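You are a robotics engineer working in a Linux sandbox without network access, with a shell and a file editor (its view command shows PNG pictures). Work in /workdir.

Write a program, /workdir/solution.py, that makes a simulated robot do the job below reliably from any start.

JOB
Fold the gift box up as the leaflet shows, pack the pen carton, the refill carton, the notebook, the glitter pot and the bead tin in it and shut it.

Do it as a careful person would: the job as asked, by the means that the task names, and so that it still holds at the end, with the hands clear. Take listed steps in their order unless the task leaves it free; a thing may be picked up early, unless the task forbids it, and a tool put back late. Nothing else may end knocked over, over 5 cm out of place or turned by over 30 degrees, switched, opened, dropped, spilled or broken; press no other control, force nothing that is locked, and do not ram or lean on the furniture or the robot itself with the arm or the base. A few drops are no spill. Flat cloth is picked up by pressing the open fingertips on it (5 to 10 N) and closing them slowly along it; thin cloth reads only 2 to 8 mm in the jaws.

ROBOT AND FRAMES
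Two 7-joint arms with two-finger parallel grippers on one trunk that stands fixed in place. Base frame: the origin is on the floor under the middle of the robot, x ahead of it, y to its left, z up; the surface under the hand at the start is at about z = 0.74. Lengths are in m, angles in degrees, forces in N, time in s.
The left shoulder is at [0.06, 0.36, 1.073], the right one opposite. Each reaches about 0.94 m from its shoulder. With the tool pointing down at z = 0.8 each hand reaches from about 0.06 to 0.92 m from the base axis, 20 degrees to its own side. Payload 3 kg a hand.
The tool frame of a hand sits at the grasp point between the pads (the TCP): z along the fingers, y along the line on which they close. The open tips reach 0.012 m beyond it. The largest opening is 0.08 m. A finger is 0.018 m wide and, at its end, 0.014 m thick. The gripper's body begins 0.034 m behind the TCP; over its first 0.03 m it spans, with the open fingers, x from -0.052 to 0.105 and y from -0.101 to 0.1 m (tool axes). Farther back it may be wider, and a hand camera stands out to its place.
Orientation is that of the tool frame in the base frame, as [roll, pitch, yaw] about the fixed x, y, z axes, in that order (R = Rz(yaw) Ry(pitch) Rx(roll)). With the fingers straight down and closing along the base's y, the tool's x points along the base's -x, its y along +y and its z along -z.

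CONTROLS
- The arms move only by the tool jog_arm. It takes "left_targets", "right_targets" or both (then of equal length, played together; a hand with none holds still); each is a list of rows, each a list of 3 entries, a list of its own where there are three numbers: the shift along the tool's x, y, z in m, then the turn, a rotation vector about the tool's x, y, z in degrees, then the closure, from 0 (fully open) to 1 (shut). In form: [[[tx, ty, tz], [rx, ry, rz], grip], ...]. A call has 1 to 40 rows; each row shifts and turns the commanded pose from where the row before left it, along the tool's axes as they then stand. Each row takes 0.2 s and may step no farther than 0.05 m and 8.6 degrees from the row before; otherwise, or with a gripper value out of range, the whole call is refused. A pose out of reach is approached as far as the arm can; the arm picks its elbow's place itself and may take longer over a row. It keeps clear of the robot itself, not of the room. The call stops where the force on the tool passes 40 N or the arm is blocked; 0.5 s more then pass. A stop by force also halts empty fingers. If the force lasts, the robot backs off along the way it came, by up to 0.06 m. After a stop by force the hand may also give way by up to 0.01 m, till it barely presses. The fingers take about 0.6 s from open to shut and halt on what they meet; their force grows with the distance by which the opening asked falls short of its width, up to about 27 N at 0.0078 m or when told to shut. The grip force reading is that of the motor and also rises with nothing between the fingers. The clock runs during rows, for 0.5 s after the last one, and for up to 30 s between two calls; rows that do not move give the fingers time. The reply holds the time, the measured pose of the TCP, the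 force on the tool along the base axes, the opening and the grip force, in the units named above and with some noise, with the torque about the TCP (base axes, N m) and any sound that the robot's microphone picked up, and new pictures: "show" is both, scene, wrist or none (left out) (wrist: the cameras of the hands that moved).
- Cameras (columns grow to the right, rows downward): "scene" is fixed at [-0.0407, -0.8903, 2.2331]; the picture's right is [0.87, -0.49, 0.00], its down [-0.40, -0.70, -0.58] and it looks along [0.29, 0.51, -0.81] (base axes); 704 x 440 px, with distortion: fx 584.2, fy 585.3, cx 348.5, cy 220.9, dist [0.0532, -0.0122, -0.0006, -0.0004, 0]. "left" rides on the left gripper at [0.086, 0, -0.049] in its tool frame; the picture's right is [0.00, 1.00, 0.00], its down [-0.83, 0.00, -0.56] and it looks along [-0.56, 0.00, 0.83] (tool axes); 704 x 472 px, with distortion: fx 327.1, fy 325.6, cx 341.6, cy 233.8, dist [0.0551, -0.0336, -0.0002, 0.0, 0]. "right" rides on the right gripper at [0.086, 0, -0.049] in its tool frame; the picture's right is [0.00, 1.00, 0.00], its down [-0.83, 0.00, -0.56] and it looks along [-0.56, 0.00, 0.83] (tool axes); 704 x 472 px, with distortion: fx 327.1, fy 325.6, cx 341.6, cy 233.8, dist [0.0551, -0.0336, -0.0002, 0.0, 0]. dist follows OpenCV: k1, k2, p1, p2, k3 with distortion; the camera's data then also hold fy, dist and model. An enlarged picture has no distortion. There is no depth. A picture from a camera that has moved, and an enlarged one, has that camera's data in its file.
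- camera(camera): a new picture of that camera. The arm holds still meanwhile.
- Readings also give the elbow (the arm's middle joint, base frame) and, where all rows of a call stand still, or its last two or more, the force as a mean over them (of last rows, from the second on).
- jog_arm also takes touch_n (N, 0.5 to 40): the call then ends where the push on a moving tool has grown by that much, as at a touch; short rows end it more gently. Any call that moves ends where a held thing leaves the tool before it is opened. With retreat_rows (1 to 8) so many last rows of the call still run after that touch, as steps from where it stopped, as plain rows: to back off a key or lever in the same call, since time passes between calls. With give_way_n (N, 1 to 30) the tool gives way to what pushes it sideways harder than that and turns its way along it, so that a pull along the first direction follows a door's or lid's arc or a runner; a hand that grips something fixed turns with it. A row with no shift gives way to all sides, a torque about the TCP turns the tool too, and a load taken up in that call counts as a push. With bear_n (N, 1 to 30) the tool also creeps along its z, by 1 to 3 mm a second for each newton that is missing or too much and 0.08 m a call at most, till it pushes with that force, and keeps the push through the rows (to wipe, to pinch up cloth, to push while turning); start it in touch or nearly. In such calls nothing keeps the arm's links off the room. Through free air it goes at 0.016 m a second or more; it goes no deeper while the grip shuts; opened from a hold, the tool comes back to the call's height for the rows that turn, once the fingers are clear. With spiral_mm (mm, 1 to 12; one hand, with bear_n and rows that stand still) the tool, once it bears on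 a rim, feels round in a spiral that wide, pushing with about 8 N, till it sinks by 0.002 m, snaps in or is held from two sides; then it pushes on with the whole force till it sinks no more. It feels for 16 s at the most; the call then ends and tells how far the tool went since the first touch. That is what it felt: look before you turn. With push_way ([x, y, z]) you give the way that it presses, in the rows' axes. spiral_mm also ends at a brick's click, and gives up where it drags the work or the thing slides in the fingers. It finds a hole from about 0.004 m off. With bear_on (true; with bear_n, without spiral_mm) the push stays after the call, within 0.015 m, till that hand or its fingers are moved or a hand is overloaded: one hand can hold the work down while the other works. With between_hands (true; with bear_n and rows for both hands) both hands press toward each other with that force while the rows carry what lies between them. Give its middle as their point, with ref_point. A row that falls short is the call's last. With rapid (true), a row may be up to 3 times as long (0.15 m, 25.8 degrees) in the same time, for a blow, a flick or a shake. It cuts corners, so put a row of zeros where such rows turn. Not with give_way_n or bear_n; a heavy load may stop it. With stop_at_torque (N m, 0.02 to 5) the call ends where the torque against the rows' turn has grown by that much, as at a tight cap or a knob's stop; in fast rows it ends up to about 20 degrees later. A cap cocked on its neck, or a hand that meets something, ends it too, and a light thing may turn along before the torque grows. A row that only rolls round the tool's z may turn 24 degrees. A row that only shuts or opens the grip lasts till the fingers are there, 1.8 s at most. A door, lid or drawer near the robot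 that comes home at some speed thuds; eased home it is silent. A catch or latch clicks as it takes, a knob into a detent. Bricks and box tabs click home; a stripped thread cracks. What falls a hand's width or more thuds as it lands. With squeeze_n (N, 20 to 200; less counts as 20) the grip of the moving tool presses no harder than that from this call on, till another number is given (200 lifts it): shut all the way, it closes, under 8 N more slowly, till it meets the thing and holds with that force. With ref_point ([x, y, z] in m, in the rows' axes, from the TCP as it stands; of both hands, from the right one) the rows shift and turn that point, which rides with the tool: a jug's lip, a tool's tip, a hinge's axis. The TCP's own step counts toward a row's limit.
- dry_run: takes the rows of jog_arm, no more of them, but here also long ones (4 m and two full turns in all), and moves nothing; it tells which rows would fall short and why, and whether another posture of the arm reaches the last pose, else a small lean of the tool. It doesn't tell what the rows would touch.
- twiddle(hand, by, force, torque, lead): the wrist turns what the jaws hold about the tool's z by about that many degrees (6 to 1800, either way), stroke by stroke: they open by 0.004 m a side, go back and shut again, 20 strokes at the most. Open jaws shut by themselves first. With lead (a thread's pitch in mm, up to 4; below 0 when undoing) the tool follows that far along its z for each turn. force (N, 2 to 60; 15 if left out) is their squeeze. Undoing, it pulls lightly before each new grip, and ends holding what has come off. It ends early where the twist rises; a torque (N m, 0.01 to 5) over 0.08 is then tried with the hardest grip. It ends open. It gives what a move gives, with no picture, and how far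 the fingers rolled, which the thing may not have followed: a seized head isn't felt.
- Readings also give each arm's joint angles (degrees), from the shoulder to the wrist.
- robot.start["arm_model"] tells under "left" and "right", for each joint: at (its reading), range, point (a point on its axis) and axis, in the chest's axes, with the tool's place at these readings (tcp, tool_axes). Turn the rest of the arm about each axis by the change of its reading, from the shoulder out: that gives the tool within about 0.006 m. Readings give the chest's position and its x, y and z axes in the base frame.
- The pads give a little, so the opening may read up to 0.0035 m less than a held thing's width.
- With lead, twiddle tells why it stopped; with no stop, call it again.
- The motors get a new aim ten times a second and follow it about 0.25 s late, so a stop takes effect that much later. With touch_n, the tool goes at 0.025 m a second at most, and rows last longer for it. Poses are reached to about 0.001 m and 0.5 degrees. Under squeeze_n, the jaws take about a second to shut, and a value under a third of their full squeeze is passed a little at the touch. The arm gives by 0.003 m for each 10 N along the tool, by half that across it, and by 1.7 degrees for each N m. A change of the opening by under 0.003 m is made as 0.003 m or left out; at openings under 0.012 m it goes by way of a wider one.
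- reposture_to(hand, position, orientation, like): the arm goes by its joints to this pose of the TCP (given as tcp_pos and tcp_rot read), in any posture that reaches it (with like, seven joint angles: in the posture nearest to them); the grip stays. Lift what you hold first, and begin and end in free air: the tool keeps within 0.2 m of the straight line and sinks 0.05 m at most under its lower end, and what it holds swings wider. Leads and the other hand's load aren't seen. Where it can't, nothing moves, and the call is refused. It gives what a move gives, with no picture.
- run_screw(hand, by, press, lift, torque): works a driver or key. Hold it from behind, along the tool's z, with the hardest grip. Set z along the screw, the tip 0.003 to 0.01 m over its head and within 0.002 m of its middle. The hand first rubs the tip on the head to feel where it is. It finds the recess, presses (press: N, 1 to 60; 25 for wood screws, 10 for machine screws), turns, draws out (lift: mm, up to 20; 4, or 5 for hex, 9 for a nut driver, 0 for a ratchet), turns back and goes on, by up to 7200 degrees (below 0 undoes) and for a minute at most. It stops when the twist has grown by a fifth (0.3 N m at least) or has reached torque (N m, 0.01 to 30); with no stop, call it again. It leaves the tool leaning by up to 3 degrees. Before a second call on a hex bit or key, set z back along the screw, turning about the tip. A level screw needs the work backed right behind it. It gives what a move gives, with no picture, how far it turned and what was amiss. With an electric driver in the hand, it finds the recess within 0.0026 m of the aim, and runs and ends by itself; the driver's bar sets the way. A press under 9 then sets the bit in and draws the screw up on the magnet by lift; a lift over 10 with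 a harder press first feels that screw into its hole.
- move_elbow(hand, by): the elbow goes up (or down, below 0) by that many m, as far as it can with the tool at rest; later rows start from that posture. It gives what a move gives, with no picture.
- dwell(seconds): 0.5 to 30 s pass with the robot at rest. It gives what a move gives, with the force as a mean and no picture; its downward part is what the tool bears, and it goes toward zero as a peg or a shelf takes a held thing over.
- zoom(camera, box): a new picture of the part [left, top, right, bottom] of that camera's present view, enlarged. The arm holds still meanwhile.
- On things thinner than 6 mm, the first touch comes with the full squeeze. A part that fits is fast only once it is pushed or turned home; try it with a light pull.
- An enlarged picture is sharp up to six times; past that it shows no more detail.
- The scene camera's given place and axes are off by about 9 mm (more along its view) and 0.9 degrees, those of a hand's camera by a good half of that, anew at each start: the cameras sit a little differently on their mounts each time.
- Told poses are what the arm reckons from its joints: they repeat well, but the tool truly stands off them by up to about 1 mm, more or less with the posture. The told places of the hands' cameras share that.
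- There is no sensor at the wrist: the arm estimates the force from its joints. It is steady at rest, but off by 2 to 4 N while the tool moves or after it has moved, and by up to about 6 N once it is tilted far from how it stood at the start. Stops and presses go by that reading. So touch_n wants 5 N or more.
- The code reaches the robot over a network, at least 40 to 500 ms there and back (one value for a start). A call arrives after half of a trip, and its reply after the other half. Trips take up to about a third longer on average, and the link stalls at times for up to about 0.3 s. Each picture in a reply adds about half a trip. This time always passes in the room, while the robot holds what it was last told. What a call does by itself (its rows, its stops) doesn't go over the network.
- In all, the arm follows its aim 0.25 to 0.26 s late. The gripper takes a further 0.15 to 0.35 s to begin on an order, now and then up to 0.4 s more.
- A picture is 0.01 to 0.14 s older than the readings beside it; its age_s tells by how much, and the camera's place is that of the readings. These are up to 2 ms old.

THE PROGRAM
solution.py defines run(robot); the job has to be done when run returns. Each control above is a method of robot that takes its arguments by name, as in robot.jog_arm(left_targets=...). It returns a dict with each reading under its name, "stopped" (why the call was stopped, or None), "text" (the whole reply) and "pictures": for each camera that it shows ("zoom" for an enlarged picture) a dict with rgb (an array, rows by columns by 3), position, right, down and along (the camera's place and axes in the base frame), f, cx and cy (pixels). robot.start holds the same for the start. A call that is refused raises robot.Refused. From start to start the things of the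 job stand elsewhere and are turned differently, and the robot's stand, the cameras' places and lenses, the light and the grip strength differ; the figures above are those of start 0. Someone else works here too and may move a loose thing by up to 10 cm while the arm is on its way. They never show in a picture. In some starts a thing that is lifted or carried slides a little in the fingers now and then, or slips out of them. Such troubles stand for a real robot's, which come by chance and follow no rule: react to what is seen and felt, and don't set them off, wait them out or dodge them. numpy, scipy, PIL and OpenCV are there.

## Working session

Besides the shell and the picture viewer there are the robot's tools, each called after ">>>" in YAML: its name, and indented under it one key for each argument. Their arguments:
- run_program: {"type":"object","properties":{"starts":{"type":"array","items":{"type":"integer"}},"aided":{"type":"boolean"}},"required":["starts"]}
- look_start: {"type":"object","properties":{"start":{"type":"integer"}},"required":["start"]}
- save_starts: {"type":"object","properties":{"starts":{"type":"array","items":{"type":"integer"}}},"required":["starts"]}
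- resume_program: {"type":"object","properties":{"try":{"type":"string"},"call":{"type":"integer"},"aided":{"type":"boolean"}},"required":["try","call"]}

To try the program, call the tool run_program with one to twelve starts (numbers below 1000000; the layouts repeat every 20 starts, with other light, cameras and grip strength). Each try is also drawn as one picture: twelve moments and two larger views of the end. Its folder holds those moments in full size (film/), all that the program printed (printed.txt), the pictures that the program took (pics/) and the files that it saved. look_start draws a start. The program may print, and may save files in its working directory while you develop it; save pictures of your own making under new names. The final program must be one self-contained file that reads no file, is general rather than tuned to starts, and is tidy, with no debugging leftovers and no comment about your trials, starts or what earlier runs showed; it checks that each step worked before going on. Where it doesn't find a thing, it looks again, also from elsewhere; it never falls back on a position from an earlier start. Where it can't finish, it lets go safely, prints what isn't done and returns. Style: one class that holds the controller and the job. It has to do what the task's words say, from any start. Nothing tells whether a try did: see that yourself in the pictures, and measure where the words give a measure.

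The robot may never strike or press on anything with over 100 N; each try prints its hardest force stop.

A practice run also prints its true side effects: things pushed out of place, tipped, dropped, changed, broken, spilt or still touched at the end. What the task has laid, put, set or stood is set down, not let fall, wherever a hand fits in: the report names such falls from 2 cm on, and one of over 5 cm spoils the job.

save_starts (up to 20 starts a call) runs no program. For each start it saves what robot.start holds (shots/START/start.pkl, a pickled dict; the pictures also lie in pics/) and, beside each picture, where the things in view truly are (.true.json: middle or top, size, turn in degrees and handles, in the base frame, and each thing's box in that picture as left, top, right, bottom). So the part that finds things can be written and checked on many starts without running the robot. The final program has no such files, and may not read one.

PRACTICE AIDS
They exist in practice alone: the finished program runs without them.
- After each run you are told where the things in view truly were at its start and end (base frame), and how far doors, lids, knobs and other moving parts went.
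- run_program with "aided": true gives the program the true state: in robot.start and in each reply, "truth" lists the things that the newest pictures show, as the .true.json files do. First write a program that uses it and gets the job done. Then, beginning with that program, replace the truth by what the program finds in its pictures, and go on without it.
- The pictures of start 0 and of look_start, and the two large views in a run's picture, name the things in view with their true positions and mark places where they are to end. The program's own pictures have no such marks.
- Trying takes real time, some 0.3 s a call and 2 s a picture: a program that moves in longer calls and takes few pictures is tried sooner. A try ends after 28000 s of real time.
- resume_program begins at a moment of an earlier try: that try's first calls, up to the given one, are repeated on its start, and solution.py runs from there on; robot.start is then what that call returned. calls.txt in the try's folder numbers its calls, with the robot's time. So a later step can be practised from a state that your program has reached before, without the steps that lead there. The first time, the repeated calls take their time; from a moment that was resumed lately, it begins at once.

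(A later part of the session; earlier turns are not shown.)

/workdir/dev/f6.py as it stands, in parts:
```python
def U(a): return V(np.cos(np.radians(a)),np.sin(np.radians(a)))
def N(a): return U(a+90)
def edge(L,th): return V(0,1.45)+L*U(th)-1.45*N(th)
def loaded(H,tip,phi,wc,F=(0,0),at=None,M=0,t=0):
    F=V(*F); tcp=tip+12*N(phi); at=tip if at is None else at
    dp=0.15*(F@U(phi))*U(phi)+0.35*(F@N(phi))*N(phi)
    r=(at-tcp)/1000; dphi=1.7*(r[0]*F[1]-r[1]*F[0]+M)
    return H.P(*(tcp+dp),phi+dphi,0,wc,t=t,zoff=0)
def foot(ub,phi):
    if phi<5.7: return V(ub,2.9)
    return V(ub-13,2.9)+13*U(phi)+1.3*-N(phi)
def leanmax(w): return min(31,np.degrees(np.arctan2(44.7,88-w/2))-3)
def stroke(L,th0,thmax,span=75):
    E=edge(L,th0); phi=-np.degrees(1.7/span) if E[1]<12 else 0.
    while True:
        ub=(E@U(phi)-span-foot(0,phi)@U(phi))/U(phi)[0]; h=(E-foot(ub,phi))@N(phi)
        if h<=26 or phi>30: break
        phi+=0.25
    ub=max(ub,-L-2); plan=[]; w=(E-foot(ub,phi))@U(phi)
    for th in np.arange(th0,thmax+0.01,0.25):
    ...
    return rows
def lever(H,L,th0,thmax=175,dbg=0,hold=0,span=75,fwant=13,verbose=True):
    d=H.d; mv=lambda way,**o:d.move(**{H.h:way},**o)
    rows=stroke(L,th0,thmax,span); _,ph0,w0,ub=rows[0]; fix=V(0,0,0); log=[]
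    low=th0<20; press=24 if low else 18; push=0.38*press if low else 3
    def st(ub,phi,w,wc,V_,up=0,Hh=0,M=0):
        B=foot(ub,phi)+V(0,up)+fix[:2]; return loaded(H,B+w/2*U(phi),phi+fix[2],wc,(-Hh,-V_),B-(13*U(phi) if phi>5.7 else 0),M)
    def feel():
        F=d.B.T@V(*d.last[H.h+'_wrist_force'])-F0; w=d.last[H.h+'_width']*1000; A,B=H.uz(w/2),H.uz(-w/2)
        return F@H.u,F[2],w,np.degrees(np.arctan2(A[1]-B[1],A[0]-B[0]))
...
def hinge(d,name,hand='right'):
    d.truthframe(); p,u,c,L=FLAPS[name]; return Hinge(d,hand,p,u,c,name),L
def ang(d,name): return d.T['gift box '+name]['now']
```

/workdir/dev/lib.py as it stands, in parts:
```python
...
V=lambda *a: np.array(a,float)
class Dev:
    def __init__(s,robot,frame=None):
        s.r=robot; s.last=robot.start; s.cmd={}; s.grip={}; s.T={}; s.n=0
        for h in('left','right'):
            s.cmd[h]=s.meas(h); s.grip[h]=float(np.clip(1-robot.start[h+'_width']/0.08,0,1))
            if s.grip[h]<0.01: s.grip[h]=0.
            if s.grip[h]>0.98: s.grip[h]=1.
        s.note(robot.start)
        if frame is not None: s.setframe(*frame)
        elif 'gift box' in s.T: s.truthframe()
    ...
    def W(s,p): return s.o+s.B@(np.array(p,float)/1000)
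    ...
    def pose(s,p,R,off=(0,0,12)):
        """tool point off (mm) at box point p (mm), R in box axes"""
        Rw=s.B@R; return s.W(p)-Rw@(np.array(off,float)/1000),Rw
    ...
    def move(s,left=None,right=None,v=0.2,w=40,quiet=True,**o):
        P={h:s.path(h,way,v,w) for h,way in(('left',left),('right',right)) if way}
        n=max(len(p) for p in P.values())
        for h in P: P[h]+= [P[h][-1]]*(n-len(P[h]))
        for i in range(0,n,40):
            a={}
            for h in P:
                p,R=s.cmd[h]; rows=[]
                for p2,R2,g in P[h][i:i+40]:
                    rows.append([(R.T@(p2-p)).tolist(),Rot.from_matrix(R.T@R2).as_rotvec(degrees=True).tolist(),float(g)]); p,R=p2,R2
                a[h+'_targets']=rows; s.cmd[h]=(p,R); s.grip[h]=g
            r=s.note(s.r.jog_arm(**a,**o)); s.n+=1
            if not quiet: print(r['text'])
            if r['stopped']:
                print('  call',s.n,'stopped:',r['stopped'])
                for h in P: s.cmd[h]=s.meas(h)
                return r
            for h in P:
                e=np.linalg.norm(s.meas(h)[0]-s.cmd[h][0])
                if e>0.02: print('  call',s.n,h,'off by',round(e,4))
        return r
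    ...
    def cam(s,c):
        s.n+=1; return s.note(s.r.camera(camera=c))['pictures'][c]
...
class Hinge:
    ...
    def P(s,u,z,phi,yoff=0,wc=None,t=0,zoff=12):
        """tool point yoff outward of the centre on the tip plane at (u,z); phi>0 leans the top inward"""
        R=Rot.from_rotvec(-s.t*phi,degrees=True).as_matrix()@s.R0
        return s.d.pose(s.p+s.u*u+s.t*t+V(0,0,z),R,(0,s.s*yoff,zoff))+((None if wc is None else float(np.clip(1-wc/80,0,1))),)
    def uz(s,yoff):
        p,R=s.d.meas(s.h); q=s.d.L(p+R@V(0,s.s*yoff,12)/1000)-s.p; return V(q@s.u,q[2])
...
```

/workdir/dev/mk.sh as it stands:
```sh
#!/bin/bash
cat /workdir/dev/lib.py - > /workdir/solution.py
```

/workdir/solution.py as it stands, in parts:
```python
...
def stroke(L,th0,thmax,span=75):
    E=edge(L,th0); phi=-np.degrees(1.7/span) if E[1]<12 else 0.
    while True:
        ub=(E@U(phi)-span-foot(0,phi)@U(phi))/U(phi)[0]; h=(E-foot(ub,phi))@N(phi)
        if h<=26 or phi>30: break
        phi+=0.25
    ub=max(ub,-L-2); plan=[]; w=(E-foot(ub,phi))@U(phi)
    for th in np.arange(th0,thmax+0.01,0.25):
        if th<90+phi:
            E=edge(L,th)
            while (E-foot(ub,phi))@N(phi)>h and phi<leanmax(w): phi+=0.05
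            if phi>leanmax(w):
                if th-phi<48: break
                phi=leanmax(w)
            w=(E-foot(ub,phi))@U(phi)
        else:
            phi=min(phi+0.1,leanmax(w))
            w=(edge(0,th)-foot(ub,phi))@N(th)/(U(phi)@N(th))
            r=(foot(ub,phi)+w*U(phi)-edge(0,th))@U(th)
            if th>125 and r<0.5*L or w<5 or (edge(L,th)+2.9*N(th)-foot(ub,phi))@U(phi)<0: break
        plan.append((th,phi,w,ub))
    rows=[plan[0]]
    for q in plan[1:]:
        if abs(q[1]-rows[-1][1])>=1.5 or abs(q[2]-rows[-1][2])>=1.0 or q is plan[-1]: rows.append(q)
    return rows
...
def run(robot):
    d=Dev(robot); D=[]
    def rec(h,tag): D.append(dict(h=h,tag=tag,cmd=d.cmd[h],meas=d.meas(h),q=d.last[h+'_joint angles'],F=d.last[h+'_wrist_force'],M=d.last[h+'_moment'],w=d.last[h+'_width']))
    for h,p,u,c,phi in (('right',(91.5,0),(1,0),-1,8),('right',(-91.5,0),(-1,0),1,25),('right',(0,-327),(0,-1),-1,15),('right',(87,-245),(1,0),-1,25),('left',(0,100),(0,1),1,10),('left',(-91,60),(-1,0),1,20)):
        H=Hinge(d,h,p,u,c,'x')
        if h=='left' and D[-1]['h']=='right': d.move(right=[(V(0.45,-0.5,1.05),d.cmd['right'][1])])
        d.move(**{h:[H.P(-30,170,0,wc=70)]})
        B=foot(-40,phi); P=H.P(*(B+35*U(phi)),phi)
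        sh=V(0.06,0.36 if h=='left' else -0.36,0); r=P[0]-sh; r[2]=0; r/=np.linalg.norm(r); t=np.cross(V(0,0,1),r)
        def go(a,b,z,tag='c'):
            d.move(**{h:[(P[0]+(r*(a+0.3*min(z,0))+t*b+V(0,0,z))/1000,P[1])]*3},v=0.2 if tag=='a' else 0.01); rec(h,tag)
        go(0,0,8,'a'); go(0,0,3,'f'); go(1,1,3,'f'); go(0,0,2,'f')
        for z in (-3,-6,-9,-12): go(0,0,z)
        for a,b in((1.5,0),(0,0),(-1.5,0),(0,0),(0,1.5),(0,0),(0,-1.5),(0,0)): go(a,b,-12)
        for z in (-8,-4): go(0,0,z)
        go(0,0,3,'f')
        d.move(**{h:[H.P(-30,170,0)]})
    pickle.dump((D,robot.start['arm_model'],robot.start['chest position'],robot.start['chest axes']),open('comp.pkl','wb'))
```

```bash
cd /workdir; python3 - <<'EOF'
s=open('dev/f6.py').read()
head,rest=s.split('def foot')
rest='def foot'+rest
body,tail=rest.split('def lever')
tail=tail[tail.index('FLAPS='):]
new='''def U(a): return V(np.cos(np.radians(a)),np.sin(np.radians(a)))
def N(a): return U(a+90)
def edge(L,th): return V(0,1.45)+L*U(th)-1.45*N(th)
ARM={'left': None,'right': None}
def jac(d,h):
    m=d.model[h]; q=d.last[h+'_joint angles']; P=np.array(m['point']); A=np.array(m['axis']); t=np.array(m['tcp'])
    for i in range(7):
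        R=Rot.from_rotvec(A[i]*np.radians(q[i]-m['at'][i])).as_matrix()
        P[i+1:]=(P[i+1:]-P[i])@R.T+P[i]; A[i+1:]=A[i+1:]@R.T; t=R@(t-P[i])+P[i]
    return np.vstack([np.cross(A,t-P).T,A.T])
def load(d,h,pose,F,at,M=(0,0,0)):
    """pose to ask for so that the hand stands at pose and pushes with F (box axes) at box point at"""
    p,R=pose[:2]; F=d.B@V(*F); W=np.r_[F,np.cross(d.W(at)-p,F)+d.B@V(*M)]; J=jac(d,h)
    e=J@(V(.5,.5,.5,.5,1.4,1.4,1.4)/1000*(J.T@W)); e[:3]+=R@(V(.145,.145,.29)/1000*(R.T@F)); e[3:]+=np.radians(1.7)*W[3:]
    return (p+e[:3],Rot.from_rotvec(e[3:]).as_matrix()@R)+tuple(pose[2:])
def loaded(H,tip,phi,wc,F=(0,0),at=None,M=0,t=0):
    at=tip if at is None else at; Z=V(0,0,1)
    return load(H.d,H.h,H.P(*tip,phi,0,wc,t=t),H.u*F[0]+Z*F[1],H.p+H.u*at[0]+Z*at[1]+H.t*t,-H.t*M)
'''
lever='''def lever(H,L,th0,thmax=175,dbg=0,hold=0,span=75,fwant=11,verbose=True,press=24,push=4.5):
    d=H.d; mv=lambda way,**o:d.move(**{H.h:way},**o)
    rows=stroke(L,th0,thmax,span); _,ph0,w0,ub=rows[0]; fix=V(0,0,0); log=[]
    low=th0<20
    if not low: press,push=18,2.5
    def st(ub,phi,w,wc,V_,up=0,Hh=0,M=0):
        B=foot(ub,phi)+V(0,up)+fix[:2]; return loaded(H,B+w/2*U(phi),phi+fix[2],wc,(-Hh,-V_),B-(13*U(phi) if phi>5.7 else 0),M)
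    def feel():
        F=d.B.T@V(*d.last[H.h+'_wrist_force'])-F0; w=d.last[H.h+'_width']*1000; A,B=H.uz(w/2),H.uz(-w/2)
        return F@H.u,F[2],w,np.degrees(np.arctan2(A[1]-B[1],A[0]-B[0]))
    def note(t):
        h,v,w,p=feel(); log.append(f"{t} w{w:.1f} f{d.last[H.h+'_finger_force']:.0f} F{h:.0f},{v:.0f} p{p:.1f} a{ang(d,H.name)}")
    wo=min(80,w0+5)
    mv([st(ub,ph0,wo,wo,0,50),st(ub,ph0,wo,wo,0,6)])
    F0=d.B.T@V(*d.last[H.h+'_wrist_force'])
    mv([st(ub,ph0+0.3,wo,wo,0,1),st(ub,ph0+0.3,wo,wo,5)],v=0.015)
    wc=w0-0.7
    mv([st(ub,ph0+0.3,wo,wc,5),st(ub,ph0+0.3,w0+2,wc,5),st(ub,ph0+0.3,w0,wc,5),st(ub,ph0+0.3,w0,wc,5)])
    w=feel()[2]; off=w-w0; fix[0]=H.uz(-w/2)[0]-foot(ub,ph0)[0]
    mv([st(ub,ph0+0.3,w,wc,press,Hh=push)]*2,v=0.015)
    for k in range(3):
        h,v,w,p=feel()
        if abs(v-press)<3 and (abs(p-ph0)<0.15 or not low): break
        fix+=V(0,(v-press)*0.3,(ph0-p)*0.9)
        mv([st(ub,ph0+0.3,w0+off,wc,press,Hh=push)]*2,v=0.005)
    fix[2]+=0.3
    note('press')
    while low and d.last[H.h+'_finger_force']<fwant and wc>w0-7:
        wc-=3.1; mv([st(ub,ph0,w0+off-0.4,wc,press,Hh=push)]*3); note('step')
    off=feel()[2]-w0
    way=[]; nxt=th0+dbg; done=[]
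    for i,(th,phi,w,ub) in enumerate(rows):
        w+=off
        need=np.interp(th-phi,[25,45,90,120],[3.2,1,0,1]) if low else np.interp(th-phi,[25,45,90,120],[2,0,-1,0.5])
        if rows[min(i+1,len(rows)-1)][2]+off-wc<need: wc=max(0,wc-3.1)
        way.append(st(ub,phi,w,wc,press,Hh=push,M=np.interp(th-th0,[0,10],[0,1])*np.interp(th,[100,160],[0.13,-0.1])))
        done.append((th,phi,w,ub,wc,way[-1]))
        if dbg and th>=nxt or i==len(rows)-1:
            r=mv(way+way[-1:],v=0.1,w=20); way=[]; nxt+=dbg
            note(f'[{th:.0f} w{w:.1f}]')
            if r['stopped']: break
    if hold: d.note(d.r.dwell(seconds=hold)); note('held')
    rest=max(0.6*(th-14),th0); k=min(i for i,q in enumerate(done) if q[0]>=min(th,rest+8))
    back=[st(ub,q[1],q[2],q[4],press*0.6,M=0.1) for q in done[k:][::-2]]
    th,phi,w,_,wc,_=done[k]
    mv(back+[st(ub,phi,w,wc,press*0.6),st(ub,phi,w,wc,2)],v=0.1,w=25)
    w2=min(80,w+24)
    mv([st(ub,phi,w,w2,0,1),st(ub,phi,(w+w2)/2,w2,0,2),st(ub,phi,w2,w2,0,3),st(ub+3,phi,w2,w2,0,10)],v=0.1)
    mv([st(ub+14,phi,80,80,0,45),st(ub+14,0,80,80,0,70)])
    print(H.name,th0,'->',ang(d,H.name),d.L(d.T['gift box']['centre']).round()[:2],' | '.join(log) if verbose else '')
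'''
open('dev/f7.py','w').write(new+body+lever+tail)
l=open('dev/lib.py').read()
l=l.replace("s.note(robot.start)\n","s.note(robot.start); s.model=robot.start.get('arm_model') or MODEL\n",1)
l=l.replace("print('  call',s.n,'stopped:',r['stopped'])","print('  call',s.n,r['stopped'].replace('the force on the tool passed its limit','')[:70].split('(the read')[0])")
import pickle
am=pickle.load(open('shots/0/start.pkl','rb'))['arm_model']
l=l.replace("class Dev:","MODEL="+repr({h:{k:am[h][k] for k in('at','point','axis','tcp')} for h in am})+"\nclass Dev:",1)
open('dev/lib.py','w').write(l)
EOF
cat dev/f7.py - <<'EOF' | sh dev/mk.sh
def run(robot):
    d=Dev(robot)
    for name in ('right side','left side','lid flap','right lid wing','left lid wing'):
        for k in range(3):
            H,L=hinge(d,name)
            d.move(right=[H.P(-30,170,0)]); d.cam('right')
            H,L=hinge(d,name); a=ang(d,name)
            if a>12: break
            lever(H,L,max(a,0),thmax=54,dbg=25)
            d.move(right=[H.P(-30,170,0)])
    print('.'*1500)
EOF
```

```text
(no output)
```

>>> run_program:
  starts: [10,8,3]
  aided: true

```text
start 10: the program ran to its end; ended at 268 s after 127 calls; force stops 0; side effects: none; picture: runs/033_start10/film.png
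truly, at the start (base frame, m): gift box middle [0.576, -0.201, 0.741], turned 178.0 degrees; pen carton middle [0.607, 0.142, 0.768], turned -171.0 degrees; gift box inside top [0.576, -0.203, 0.743], turned 178.0 degrees; refill carton middle [0.606, 0.2, 0.766], turned -168.0 degrees; notebook middle [0.625, 0.298, 0.766], turned -165.0 degrees; glitter pot middle [0.539, 0.256, 0.767], turned -169.0 degrees; bead tin middle [0.524, 0.329, 0.767], turned -169.0 degrees; gift box left side middle [0.692, -0.205, 0.741], turned to 0.0 degrees (shut 90.0, open 0.0); gift box left front ear middle [0.696, -0.083, 0.741], turned to -0.0 degrees (shut 90.0, open 0.0); gift box front wall middle [0.581, -0.08, 0.741], turned to -0.0 degrees (shut 90.0, open 0.0); gift box wall top middle [0.582, -0.053, 0.741], turned to -0.0 degrees (shut 90.0, open 0.0); gift box inner wall middle [0.582, -0.026, 0.741], turned to 0.0 degrees (shut 90.0, open 0.0); gift box leaflet middle [0.902, -0.201, 0.873], turned -90.0 degrees; gift box left back ear middle [0.688, -0.325, 0.741], turned to 0.0 degrees (shut 90.0, open 0.0); gift box back wall middle [0.572, -0.322, 0.741], turned to -0.0 degrees (shut 90.0, open 0.0); order board middle [0.587, 0.245, 0.749], turned -169.0 degrees
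truly, at the end (base frame, m): gift box middle [0.584, -0.198, 0.742], turned 178.0 degrees; pen carton middle [0.607, 0.142, 0.768], turned -171.0 degrees; gift box inside top [0.584, -0.199, 0.743], turned 178.0 degrees; refill carton middle [0.606, 0.2, 0.766], turned -168.0 degrees; notebook middle [0.625, 0.298, 0.766], turned -165.0 degrees; glitter pot middle [0.539, 0.256, 0.767], turned -169.0 degrees; bead tin middle [0.524, 0.329, 0.767], turned -169.0 degrees; gift box left lid wing middle [0.677, -0.441, 0.75], turned to 26.0 degrees (shut 90.0, open 0.0); gift box lid middle [0.574, -0.434, 0.741], turned to 0.0 degrees (shut 90.0, open 0.0); gift box lid flap middle [0.569, -0.543, 0.75], turned to 24.0 degrees (shut 90.0, open 0.0); gift box left back ear middle [0.692, -0.322, 0.752], turned to 0.2 degrees (shut 90.0, open 0.0); gift box back wall middle [0.579, -0.318, 0.742], turned to -0.0 degrees (shut 90.0, open 0.0); gift box right lid wing middle [0.47, -0.432, 0.75], turned to 26.0 degrees (shut 90.0, open 0.0); gift box right back ear middle [0.465, -0.313, 0.751], turned to 0.0 degrees (shut 90.0, open 0.0); gift box left side middle [0.697, -0.202, 0.752], turned to 25.0 degrees (shut 90.0, open 0.0); order board middle [0.587, 0.245, 0.749], turned -169.0 degrees
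truly, parts that move: gift box left side turns from 90 (shut) to 0 (open) degrees: 0 at the start, 0 to 52.6 on the way, 25 at the end; gift box left front ear turns from 90 (shut) to 0 (open) degrees: -0 at the start, -0 to 0.1 on the way, 0.1 at the end; gift box front wall turns from 90 (shut) to 0 (open) degrees: -0 at the start, -0 to 0.1 on the way, 0.1 at the end; gift box wall top turns from 90 (shut) to 0 (open) degrees: -0 at the start, -0 to -0 on the way, -0 at the end; gift box inner wall turns from 90 (shut) to 0 (open) degrees: 0 at the start, 0 to 0 on the way, -0 at the end; gift box left back ear turns from 90 (shut) to 0 (open) degrees: 0 at the start, 0 to 0.3 on the way, 0.2 at the end; gift box back wall turns from 90 (shut) to 0 (open) degrees: -0 at the start, -0.1 to 0.1 on the way, -0 at the end; gift box right side turns from 90 (shut) to 0 (open) degrees: 0 at the start, 0 to 53.3 on the way, 23.7 at the end
 w61.4 f8 F7,24 p29.4 a52.6
lid flap 0.0 -> 2.7 [ 1. -1.] press w74.7 f0 F5,24 p-1.2 a0.1 | step w74.4 f8 F5,22 p-1.2 a0.1 | step w74.4 f15 F5,24 p-1.3 a0.1 | [25 w72.3] w67.0 f0 F2,21 p11.2 a2.7 | [52 w65.6] w61.4 f0 F6,22 p23.7 a2.7 | [54 w65.0] w61.7 f0 F4,20 p24.6 a2.7
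lid flap 2.7 -> 24.1 [-0.  3.] press w74.6 f0 F5,22 p-1.3 a2.3 | step w74.2 f7 F6,23 p-1.3 a2.4 | step w74.0 f15 F5,23 p-1.1 a2.6 | [28 w71.4] w69.6 f10 F10,24 p11.9 a28.4 | [54 w64.6] w62.1 f0 F9,24 p23.2 a51.7
right lid wing 0.2 -> 26.0 [7. 0.] press w75.0 f2 F5,23 p-1.5 a0.1 | step w74.7 f10 F5,23 p-1.5 a0.1 | step w73.3 f12 F7,26 p-1.5 a0.1 | [26 w71.2] w70.9 f14 F7,24 p11.2 a25.0 | [53 w64.2] w63.1 f10 F8,27 p23.9 a52.6 | [54 w63.9] w62.7 f10 F8,27 p24.2 a53.2
left lid wing 0.2 -> 26.0 [-5. -0.] press w74.6 f0 F8,23 p-1.5 a0.1 | step w74.4 f7 F7,24 p-1.5 a0.1 | step w74.4 f15 F8,24 p-1.4 a0.4 | [26 w72.3] w72.2 f9 F7,22 p11.2 a25.4 | [53 w65.3] w63.7 f4 F9,24 p23.7 a52.4 | [54 w65.0] w63.4 f3 F7,24 p24.1 a53.0
............................................................................................................................................................................................................................................................................................................................................................................................................................................................................................................................................................................................................................................................................................................................................................................................................................................................................................................................................................................................................................................................................................................................................................................................................................................................................................................................................................................................................................................................................................................................................................

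start 8: the program ran to its end; ended at 206 s after 112 calls; force stops 1, the hardest at 40 N; side effects: none; picture: runs/033_start8/film.png
truly, at the start (base frame, m): gift box middle [0.529, -0.111, 0.741], turned 164.0 degrees; pen carton middle [0.477, 0.421, 0.768], turned -24.0 degrees; gift box inside top [0.529, -0.113, 0.743], turned 164.0 degrees; refill carton middle [0.446, 0.372, 0.766], turned -22.0 degrees; notebook middle [0.376, 0.3, 0.766], turned -18.0 degrees; glitter pot middle [0.472, 0.288, 0.767], turned -22.0 degrees; bead tin middle [0.443, 0.219, 0.767], turned -22.0 degrees; order board middle [0.437, 0.324, 0.749], turned -22.0 degrees; gift box front wall middle [0.563, 0.005, 0.741], turned to -0.0 degrees (shut 90.0, open 0.0); gift box wall top middle [0.571, 0.031, 0.741], turned to -0.0 degrees (shut 90.0, open 0.0); gift box inner wall middle [0.579, 0.057, 0.741], turned to 0.0 degrees (shut 90.0, open 0.0); gift box left front ear middle [0.675, -0.026, 0.741], turned to -0.0 degrees (shut 90.0, open 0.0); gift box right front ear middle [0.453, 0.039, 0.741], turned to -0.0 degrees (shut 90.0, open 0.0); gift box leaflet middle [0.829, -0.057, 0.873], turned -102.0 degrees; gift box left side middle [0.64, -0.144, 0.741], turned to 0.0 degrees (shut 90.0, open 0.0); gift box right side middle [0.418, -0.078, 0.741], turned to 0.0 degrees (shut 90.0, open 0.0)
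truly, at the end (base frame, m): gift box middle [0.539, -0.11, 0.742], turned 163.0 degrees; pen carton middle [0.477, 0.421, 0.768], turned -24.0 degrees; gift box inside top [0.539, -0.112, 0.743], turned 163.0 degrees; refill carton middle [0.446, 0.372, 0.766], turned -22.0 degrees; notebook middle [0.376, 0.3, 0.766], turned -18.0 degrees; glitter pot middle [0.472, 0.288, 0.767], turned -22.0 degrees; bead tin middle [0.443, 0.219, 0.767], turned -22.0 degrees; gift box left lid wing middle [0.571, -0.369, 0.75], turned to 25.9 degrees (shut 90.0, open 0.0); gift box lid middle [0.472, -0.337, 0.741], turned to 0.0 degrees (shut 90.0, open 0.0); gift box lid flap middle [0.441, -0.441, 0.75], turned to 26.9 degrees (shut 90.0, open 0.0); gift box left back ear middle [0.614, -0.258, 0.751], turned to 0.2 degrees (shut 90.0, open 0.0); gift box back wall middle [0.505, -0.226, 0.742], turned to -0.0 degrees (shut 90.0, open 0.0); gift box right lid wing middle [0.371, -0.31, 0.749], turned to 24.7 degrees (shut 90.0, open 0.0); gift box right back ear middle [0.397, -0.193, 0.751], turned to 0.0 degrees (shut 90.0, open 0.0); order board middle [0.437, 0.324, 0.749], turned -22.0 degrees; gift box left side middle [0.648, -0.143, 0.751], turned to 23.1 degrees (shut 90.0, open 0.0)
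truly, parts that move: gift box front wall turns from 90 (shut) to 0 (open) degrees: -0 at the start, -0 to -0 on the way, 0 at the end; gift box wall top turns from 90 (shut) to 0 (open) degrees: -0 at the start, -0 to -0 on the way, -0 at the end; gift box inner wall turns from 90 (shut) to 0 (open) degrees: 0 at the start, 0 to 0 on the way, -0 at the end; gift box left front ear turns from 90 (shut) to 0 (open) degrees: -0 at the start, -0 to 0.1 on the way, 0.1 at the end; gift box right front ear turns from 90 (shut) to 0 (open) degrees: -0 at the start, -0 to -0 on the way, 0 at the end; gift box left side turns from 90 (shut) to 0 (open) degrees: 0 at the start, 0 to 52.2 on the way, 23.1 at the end; gift box right side turns from 90 (shut) to 0 (open) degrees: 0 at the start, 0 to 52.3 on the way, 24.3 at the end; gift box right back ear turns from 90 (shut) to 0 (open) degrees: 0 at the start, 0 to 0.1 on the way, 0 at the end
p-1.4 a0.6 | step w74.3 f6 F6,24 p-1.4 a0.6 | step w74.2 f13 F5,24 p-1.2 a0.8 | [27 w71.7] w71.3 f13 F7,24 p14.4 a27.0 | [52 w65.2] w63.6 f11 F5,28 p28.6 a52.2 | [54 w64.6] w56.1 f0 F-0,21 p29.2 a23.2
lid flap -0.0 -> 27.0 [-1.  2.] press w74.1 f0 F3,26 p-1.4 a0.6 | step w73.8 f6 F3,27 p-1.3 a0.8 | step w73.6 f13 F3,26 p-1.2 a1.0 | [25 w71.5] w71.0 f13 F6,29 p11.6 a26.0 | [52 w64.8] w63.1 f11 F3,33 p24.4 a54.0 | [54 w64.2] w62.4 f9 F3,32 p25.3 a56.0
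right lid wing 0.2 -> 24.8 [4. 0.] press w73.6 f0 F3,25 p-1.3 a0.3 | step w72.4 f4 F4,25 p-1.5 a0.4 | step w72.2 f9 F4,25 p-1.6 a0.3 | step w71.3 f13 F5,25 p-1.5 a0.6 | [26 w69.2] w69.4 f9 F5,27 p10.9 a23.9 | [53 w62.2] w62.4 f9 F5,29 p23.9 a51.3 | [54 w61.9] w62.3 f8 F7,30 p24.0 a51.6
left lid wing 0.3 -> 25.9 [-1. -0.] press w74.1 f0 F9,26 p-1.4 a0.4 | step w73.8 f6 F9,26 p-1.4 a0.6 | step w73.6 f13 F9,26 p-1.4 a0.5 | [26 w71.4] w71.4 f13 F9,26 p11.3 a25.3 | [53 w64.4] w63.8 f11 F6,30 p24.0 a53.8 | [54 w64.3] w63.6 f11 F5,30 p24.4 a54.5
............................................................................................................................................................................................................................................................................................................................................................................................................................................................................................................................................................................................................................................................................................................................................................................................................................................................................................................................................................................................................................................................................................................................................................................................................................................................................................................................................................................................................................................................................................................................................................

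start 3: the program ran to its end; ended at 275 s after 136 calls; force stops 0; side effects: none; picture: runs/033_start3/film.png
truly, at the start (base frame, m): gift box middle [0.533, -0.169, 0.741], turned 174.0 degrees; pen carton middle [0.501, 0.206, 0.768], turned 99.0 degrees; gift box inside top [0.533, -0.171, 0.743], turned 174.0 degrees; refill carton middle [0.559, 0.207, 0.766], turned 102.0 degrees; notebook middle [0.657, 0.188, 0.766], turned 105.0 degrees; glitter pot middle [0.615, 0.275, 0.767], turned 101.0 degrees; bead tin middle [0.688, 0.289, 0.767], turned 101.0 degrees; order board middle [0.604, 0.227, 0.749], turned 101.0 degrees; gift box left side middle [0.648, -0.181, 0.741], turned to 0.0 degrees (shut 90.0, open 0.0); gift box leaflet middle [0.845, -0.171, 0.873], turned -92.0 degrees; gift box left front ear middle [0.66, -0.059, 0.741], turned to -0.0 degrees (shut 90.0, open 0.0); gift box left back ear middle [0.636, -0.3, 0.741], turned to 0.0 degrees (shut 90.0, open 0.0); gift box front wall middle [0.545, -0.049, 0.741], turned to -0.0 degrees (shut 90.0, open 0.0); gift box back wall middle [0.521, -0.29, 0.741], turned to -0.0 degrees (shut 90.0, open 0.0); gift box wall top middle [0.547, -0.022, 0.741], turned to -0.0 degrees (shut 90.0, open 0.0); gift box inner wall middle [0.55, 0.005, 0.741], turned to 0.0 degrees (shut 90.0, open 0.0)
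truly, at the end (base frame, m): gift box middle [0.552, -0.163, 0.742], turned 174.0 degrees; pen carton middle [0.501, 0.206, 0.768], turned 99.0 degrees; gift box inside top [0.552, -0.165, 0.743], turned 174.0 degrees; refill carton middle [0.559, 0.207, 0.766], turned 102.0 degrees; notebook middle [0.657, 0.188, 0.766], turned 105.0 degrees; glitter pot middle [0.615, 0.275, 0.767], turned 101.0 degrees; bead tin middle [0.688, 0.289, 0.767], turned 101.0 degrees; gift box left lid wing middle [0.631, -0.412, 0.749], turned to 24.1 degrees (shut 90.0, open 0.0); gift box lid middle [0.528, -0.399, 0.741], turned to 0.1 degrees (shut 90.0, open 0.0); gift box lid flap middle [0.517, -0.508, 0.748], turned to 20.4 degrees (shut 90.0, open 0.0); gift box left back ear middle [0.652, -0.295, 0.752], turned to 0.2 degrees (shut 90.0, open 0.0); gift box back wall middle [0.54, -0.284, 0.742], turned to -0.1 degrees (shut 90.0, open 0.0); gift box right lid wing middle [0.424, -0.391, 0.75], turned to 25.5 degrees (shut 90.0, open 0.0); gift box right back ear middle [0.427, -0.271, 0.751], turned to 0.0 degrees (shut 90.0, open 0.0); order board middle [0.604, 0.227, 0.749], turned 101.0 degrees; gift box left side middle [0.665, -0.175, 0.752], turned to 24.5 degrees (shut 90.0, open 0.0)
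truly, parts that move: gift box left side turns from 90 (shut) to 0 (open) degrees: 0 at the start, 0 to 53.3 on the way, 24.5 at the end; gift box left front ear turns from 90 (shut) to 0 (open) degrees: -0 at the start, -0 to 0.1 on the way, 0.1 at the end; gift box left back ear turns from 90 (shut) to 0 (open) degrees: 0 at the start, 0 to 0.4 on the way, 0.2 at the end; gift box front wall turns from 90 (shut) to 0 (open) degrees: -0 at the start, -0 to 0.1 on the way, 0 at the end; gift box back wall turns from 90 (shut) to 0 (open) degrees: -0 at the start, -0.2 to 0.1 on the way, -0.1 at the end; gift box wall top turns from 90 (shut) to 0 (open) degrees: -0 at the start, -0 to -0 on the way, -0 at the end; gift box inner wall turns from 90 (shut) to 0 (open) degrees: 0 at the start, 0 to 0 on the way, -0 at the end; gift box right side turns from 90 (shut) to 0 (open) degrees: 0 at the start, 0 to 51.5 on the way, 24.1 at the end
5,22 p24.8 a20.5
right lid wing 0.3 -> 10.2 [4. 0.] press w74.2 f1 F3,26 p-1.3 a0.1 | step w73.9 f8 F3,26 p-1.3 a0.1 | step w73.6 f17 F4,26 p-1.2 a0.3 | [26 w71.4] w69.4 f12 F8,27 p11.5 a24.8 | [53 w64.4] w59.2 f0 F6,27 p24.2 a10.2 | [54 w64.3] w59.2 f0 F6,27 p24.1 a10.2
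right lid wing 10.2 -> 25.6 [13.  1.] press w74.9 f2 F7,26 p-1.3 a10.6 | step w74.6 f9 F6,27 p-1.1 a11.0 | step w71.4 f10 F9,29 p-1.2 a11.1 | step w71.2 f18 F9,28 p-1.4 a10.6 | [36 w67.4] w66.2 f12 F11,30 p11.9 a37.0 | [54 w62.2] w60.3 f6 F15,31 p19.8 a53.6
left lid wing 0.3 -> 7.2 [-2.  1.] press w74.7 f2 F8,25 p-1.3 a0.1 | step w74.6 f9 F8,26 p-1.2 a0.4 | step w74.4 f18 F7,26 p-1.3 a0.1 | [26 w72.2] w72.2 f11 F7,25 p11.1 a24.7 | [53 w65.2] w61.8 f0 F9,23 p24.4 a7.2 | [54 w65.1] w61.8 f0 F9,23 p24.4 a7.2
left lid wing 7.2 -> 24.1 [-3.  1.] press w73.9 f0 F7,24 p-1.4 a6.3 | step w73.4 f8 F6,25 p-1.4 a8.3 | step w73.4 f15 F6,25 p-1.3 a8.5 | [33 w70.1] w68.3 f9 F10,26 p11.5 a32.8 | [54 w64.3] w62.9 f2 F9,25 p20.9 a53.5
............................................................................................................................................................................................................................................................................................................................................................................................................................................................................................................................................................................................................................................................................................................................................................................................................................................................................................................................................................................................................................................................................................................................................................................................................................................................................................................................................................................................................................................................................................................................................................
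```

```bash
cd /workdir; for r in runs/033*; do echo == $r; grep -v '^\.\.\.' $r/printed.txt; done
```

```text
== runs/033_start10
right side 0.0 -> 7.1 [5. 0.] press w73.5 f0 F3,23 p-1.3 a0.1 | step w73.2 f6 F2,23 p-1.4 a0.1 | step w73.1 f13 F3,23 p-1.3 a0.3 | [27 w70.6] w69.3 f10 F4,22 p14.2 a24.8 | [52 w64.3] w58.8 f0 F1,21 p28.2 a7.1 | [54 w63.4] w58.2 f0 F2,21 p29.8 a7.1
right side 7.1 -> 23.8 [7. 0.] press w74.5 f0 F3,23 p-1.4 a6.9 | step w74.2 f7 F3,24 p-1.2 a7.4 | step w74.0 f15 F3,24 p-1.1 a7.6 | [35 w70.2] w69.2 f10 F5,24 p14.8 a34.4 | [54 w64.6] w62.1 f7 F5,27 p25.5 a53.3
left side 0.1 -> 25.2 [-7.  1.] press w74.4 f0 F6,24 p-1.6 a0.1 | step w74.1 f7 F6,24 p-1.6 a0.1 | step w73.8 f15 F6,24 p-1.6 a0.1 | [27 w71.3] w70.1 f13 F8,23 p14.2 a26.3 | [52 w64.9] w62.1 f9 F6,24 p28.0 a50.3 | [54 w64.2] w61.4 f8 F7,24 p29.4 a52.6
lid flap 0.0 -> 2.7 [ 1. -1.] press w74.7 f0 F5,24 p-1.2 a0.1 | step w74.4 f8 F5,22 p-1.2 a0.1 | step w74.4 f15 F5,24 p-1.3 a0.1 | [25 w72.3] w67.0 f0 F2,21 p11.2 a2.7 | [52 w65.6] w61.4 f0 F6,22 p23.7 a2.7 | [54 w65.0] w61.7 f0 F4,20 p24.6 a2.7
lid flap 2.7 -> 24.1 [-0.  3.] press w74.6 f0 F5,22 p-1.3 a2.3 | step w74.2 f7 F6,23 p-1.3 a2.4 | step w74.0 f15 F5,23 p-1.1 a2.6 | [28 w71.4] w69.6 f10 F10,24 p11.9 a28.4 | [54 w64.6] w62.1 f0 F9,24 p23.2 a51.7
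right lid wing 0.2 -> 26.0 [7. 0.] press w75.0 f2 F5,23 p-1.5 a0.1 | step w74.7 f10 F5,23 p-1.5 a0.1 | step w73.3 f12 F7,26 p-1.5 a0.1 | [26 w71.2] w70.9 f14 F7,24 p11.2 a25.0 | [53 w64.2] w63.1 f10 F8,27 p23.9 a52.6 | [54 w63.9] w62.7 f10 F8,27 p24.2 a53.2
left lid wing 0.2 -> 26.0 [-5. -0.] press w74.6 f0 F8,23 p-1.5 a0.1 | step w74.4 f7 F7,24 p-1.5 a0.1 | step w74.4 f15 F8,24 p-1.4 a0.4 | [26 w72.3] w72.2 f9 F7,22 p11.2 a25.4 | [53 w65.3] w63.7 f4 F9,24 p23.7 a52.4 | [54 w65.0] w63.4 f3 F7,24 p24.1 a53.0
== runs/033_start3
right side 0.0 -> 9.2 [ 4. -1.] press w74.9 f1 F3,24 p-1.4 a0.0 | step w74.6 f9 F3,24 p-1.4 a0.1 | step w74.4 f18 F3,24 p-1.4 a0.0 | [27 w71.9] w72.0 f10 F4,24 p13.8 a25.1 | [52 w65.6] w56.3 f0 F2,22 p28.5 a9.2 | [54 w64.7] w56.0 f0 F4,21 p29.9 a9.2
right side 9.2 -> 24.3 [7. 1.] press w73.8 f0 F7,24 p-1.3 a8.6 | step w73.3 f8 F7,25 p-1.2 a8.8 | step w73.3 f15 F7,25 p-1.3 a8.8 | [37 w69.1] w67.5 f10 F6,28 p14.7 a34.8 | [54 w64.0] w60.8 f4 F10,30 p24.5 a51.5
left side 0.1 -> 24.8 [-5. -1.] press w74.6 f0 F6,24 p-1.6 a0.0 | step w74.2 f7 F6,25 p-1.5 a0.2 | step w74.1 f18 F6,25 p-1.4 a0.3 | [27 w71.6] w69.1 f12 F9,21 p14.7 a26.6 | [52 w65.2] w62.4 f10 F9,25 p28.6 a51.6 | [54 w64.5] w61.8 f10 F8,25 p29.7 a53.3
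lid flap -0.0 -> 20.5 [0. 5.] press w73.8 f0 F4,25 p-1.3 a0.2 | step w73.0 f7 F2,26 p-1.3 a0.2 | step w72.8 f15 F3,26 p-1.3 a0.2 | [25 w70.7] w68.5 f11 F8,24 p11.7 a25.1 | [52 w64.0] w56.5 f0 F3,23 p24.1 a20.5 | [54 w63.4] w56.5 f0 F5,22 p24.8 a20.5
right lid wing 0.3 -> 10.2 [4. 0.] press w74.2 f1 F3,26 p-1.3 a0.1 | step w73.9 f8 F3,26 p-1.3 a0.1 | step w73.6 f17 F4,26 p-1.2 a0.3 | [26 w71.4] w69.4 f12 F8,27 p11.5 a24.8 | [53 w64.4] w59.2 f0 F6,27 p24.2 a10.2 | [54 w64.3] w59.2 f0 F6,27 p24.1 a10.2
right lid wing 10.2 -> 25.6 [13.  1.] press w74.9 f2 F7,26 p-1.3 a10.6 | step w74.6 f9 F6,27 p-1.1 a11.0 | step w71.4 f10 F9,29 p-1.2 a11.1 | step w71.2 f18 F9,28 p-1.4 a10.6 | [36 w67.4] w66.2 f12 F11,30 p11.9 a37.0 | [54 w62.2] w60.3 f6 F15,31 p19.8 a53.6
left lid wing 0.3 -> 7.2 [-2.  1.] press w74.7 f2 F8,25 p-1.3 a0.1 | step w74.6 f9 F8,26 p-1.2 a0.4 | step w74.4 f18 F7,26 p-1.3 a0.1 | [26 w72.2] w72.2 f11 F7,25 p11.1 a24.7 | [53 w65.2] w61.8 f0 F9,23 p24.4 a7.2 | [54 w65.1] w61.8 f0 F9,23 p24.4 a7.2
left lid wing 7.2 -> 24.1 [-3.  1.] press w73.9 f0 F7,24 p-1.4 a6.3 | step w73.4 f8 F6,25 p-1.4 a8.3 | step w73.4 f15 F6,25 p-1.3 a8.5 | [33 w70.1] w68.3 f9 F10,26 p11.5 a32.8 | [54 w64.3] w62.9 f2 F9,25 p20.9 a53.5
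== runs/033_start8
right side 0.0 -> 7.0 [2. 1.] press w74.5 f1 F3,24 p-1.4 a0.0 | step w74.3 f6 F3,24 p-1.4 a0.0 | step w74.1 f13 F3,24 p-1.5 a0.0 | [27 w71.6] w71.4 f20 F5,25 p14.0 a25.8 | [52 w65.3] w56.3 f0 F0,19 p28.0 a7.0 | [54 w64.4] w56.1 f0 F1,19 p29.6 a7.0
  call 30 stopped in row 5 (right hand):  at 40 N 
right side 7.0 -> 24.4 [7. 0.] press w73.5 f0 F3,22 p-1.4 a7.1 | step w73.2 f6 F4,24 p-1.4 a7.1 | step w73.1 f11 F4,24 p-1.5 a7.0 | step w70.6 f13 F6,25 p-1.4 a7.2 | [34 w66.8] w67.2 f11 F8,23 p14.5 a32.9 | [54 w61.2] w60.2 f10 F8,26 p25.4 a52.3
left side 0.2 -> 23.2 [-2.  1.] press w74.5 f1 F6,24 p-1.4 a0.6 | step w74.3 f6 F6,24 p-1.4 a0.6 | step w74.2 f13 F5,24 p-1.2 a0.8 | [27 w71.7] w71.3 f13 F7,24 p14.4 a27.0 | [52 w65.2] w63.6 f11 F5,28 p28.6 a52.2 | [54 w64.6] w56.1 f0 F-0,21 p29.2 a23.2
lid flap -0.0 -> 27.0 [-1.  2.] press w74.1 f0 F3,26 p-1.4 a0.6 | step w73.8 f6 F3,27 p-1.3 a0.8 | step w73.6 f13 F3,26 p-1.2 a1.0 | [25 w71.5] w71.0 f13 F6,29 p11.6 a26.0 | [52 w64.8] w63.1 f11 F3,33 p24.4 a54.0 | [54 w64.2] w62.4 f9 F3,32 p25.3 a56.0
right lid wing 0.2 -> 24.8 [4. 0.] press w73.6 f0 F3,25 p-1.3 a0.3 | step w72.4 f4 F4,25 p-1.5 a0.4 | step w72.2 f9 F4,25 p-1.6 a0.3 | step w71.3 f13 F5,25 p-1.5 a0.6 | [26 w69.2] w69.4 f9 F5,27 p10.9 a23.9 | [53 w62.2] w62.4 f9 F5,29 p23.9 a51.3 | [54 w61.9] w62.3 f8 F7,30 p24.0 a51.6
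left lid wing 0.3 -> 25.9 [-1. -0.] press w74.1 f0 F9,26 p-1.4 a0.4 | step w73.8 f6 F9,26 p-1.4 a0.6 | step w73.6 f13 F9,26 p-1.4 a0.5 | [26 w71.4] w71.4 f13 F9,26 p11.3 a25.3 | [53 w64.4] w63.8 f11 F6,30 p24.0 a53.8 | [54 w64.3] w63.6 f11 F5,30 p24.4 a54.5
```

```bash
cd /workdir; sed -i 's/if abs(q\[1\]-rows\[-1\]\[1\])>=1.5 or abs(q\[2\]-rows\[-1\]\[2\])>=1.0/if abs(q[1]-rows[-1][1])>=2.5 or abs(q[2]-rows[-1][2])>=1.0/' dev/f7.py; cat dev/f7.py - <<'EOF' | sh dev/mk.sh
def run(robot):
    d=Dev(robot)
    for name in ('right side','left side','lid flap','right lid wing','left lid wing'):
        for k in range(7):
            H,L=hinge(d,name)
            d.move(right=[H.P(-30,170,0)]); d.cam('right')
            H,L=hinge(d,name); a=ang(d,name)
            if a>85: break
            lever(H,L,max(a,0),thmax=(56 if 'side' in name else 62) if a<7 else 175)
            d.move(right=[H.P(-30,170,0)])
EOF
sed -i 's/note(.step.)/None/' solution.py
```

```text
(no output)
```

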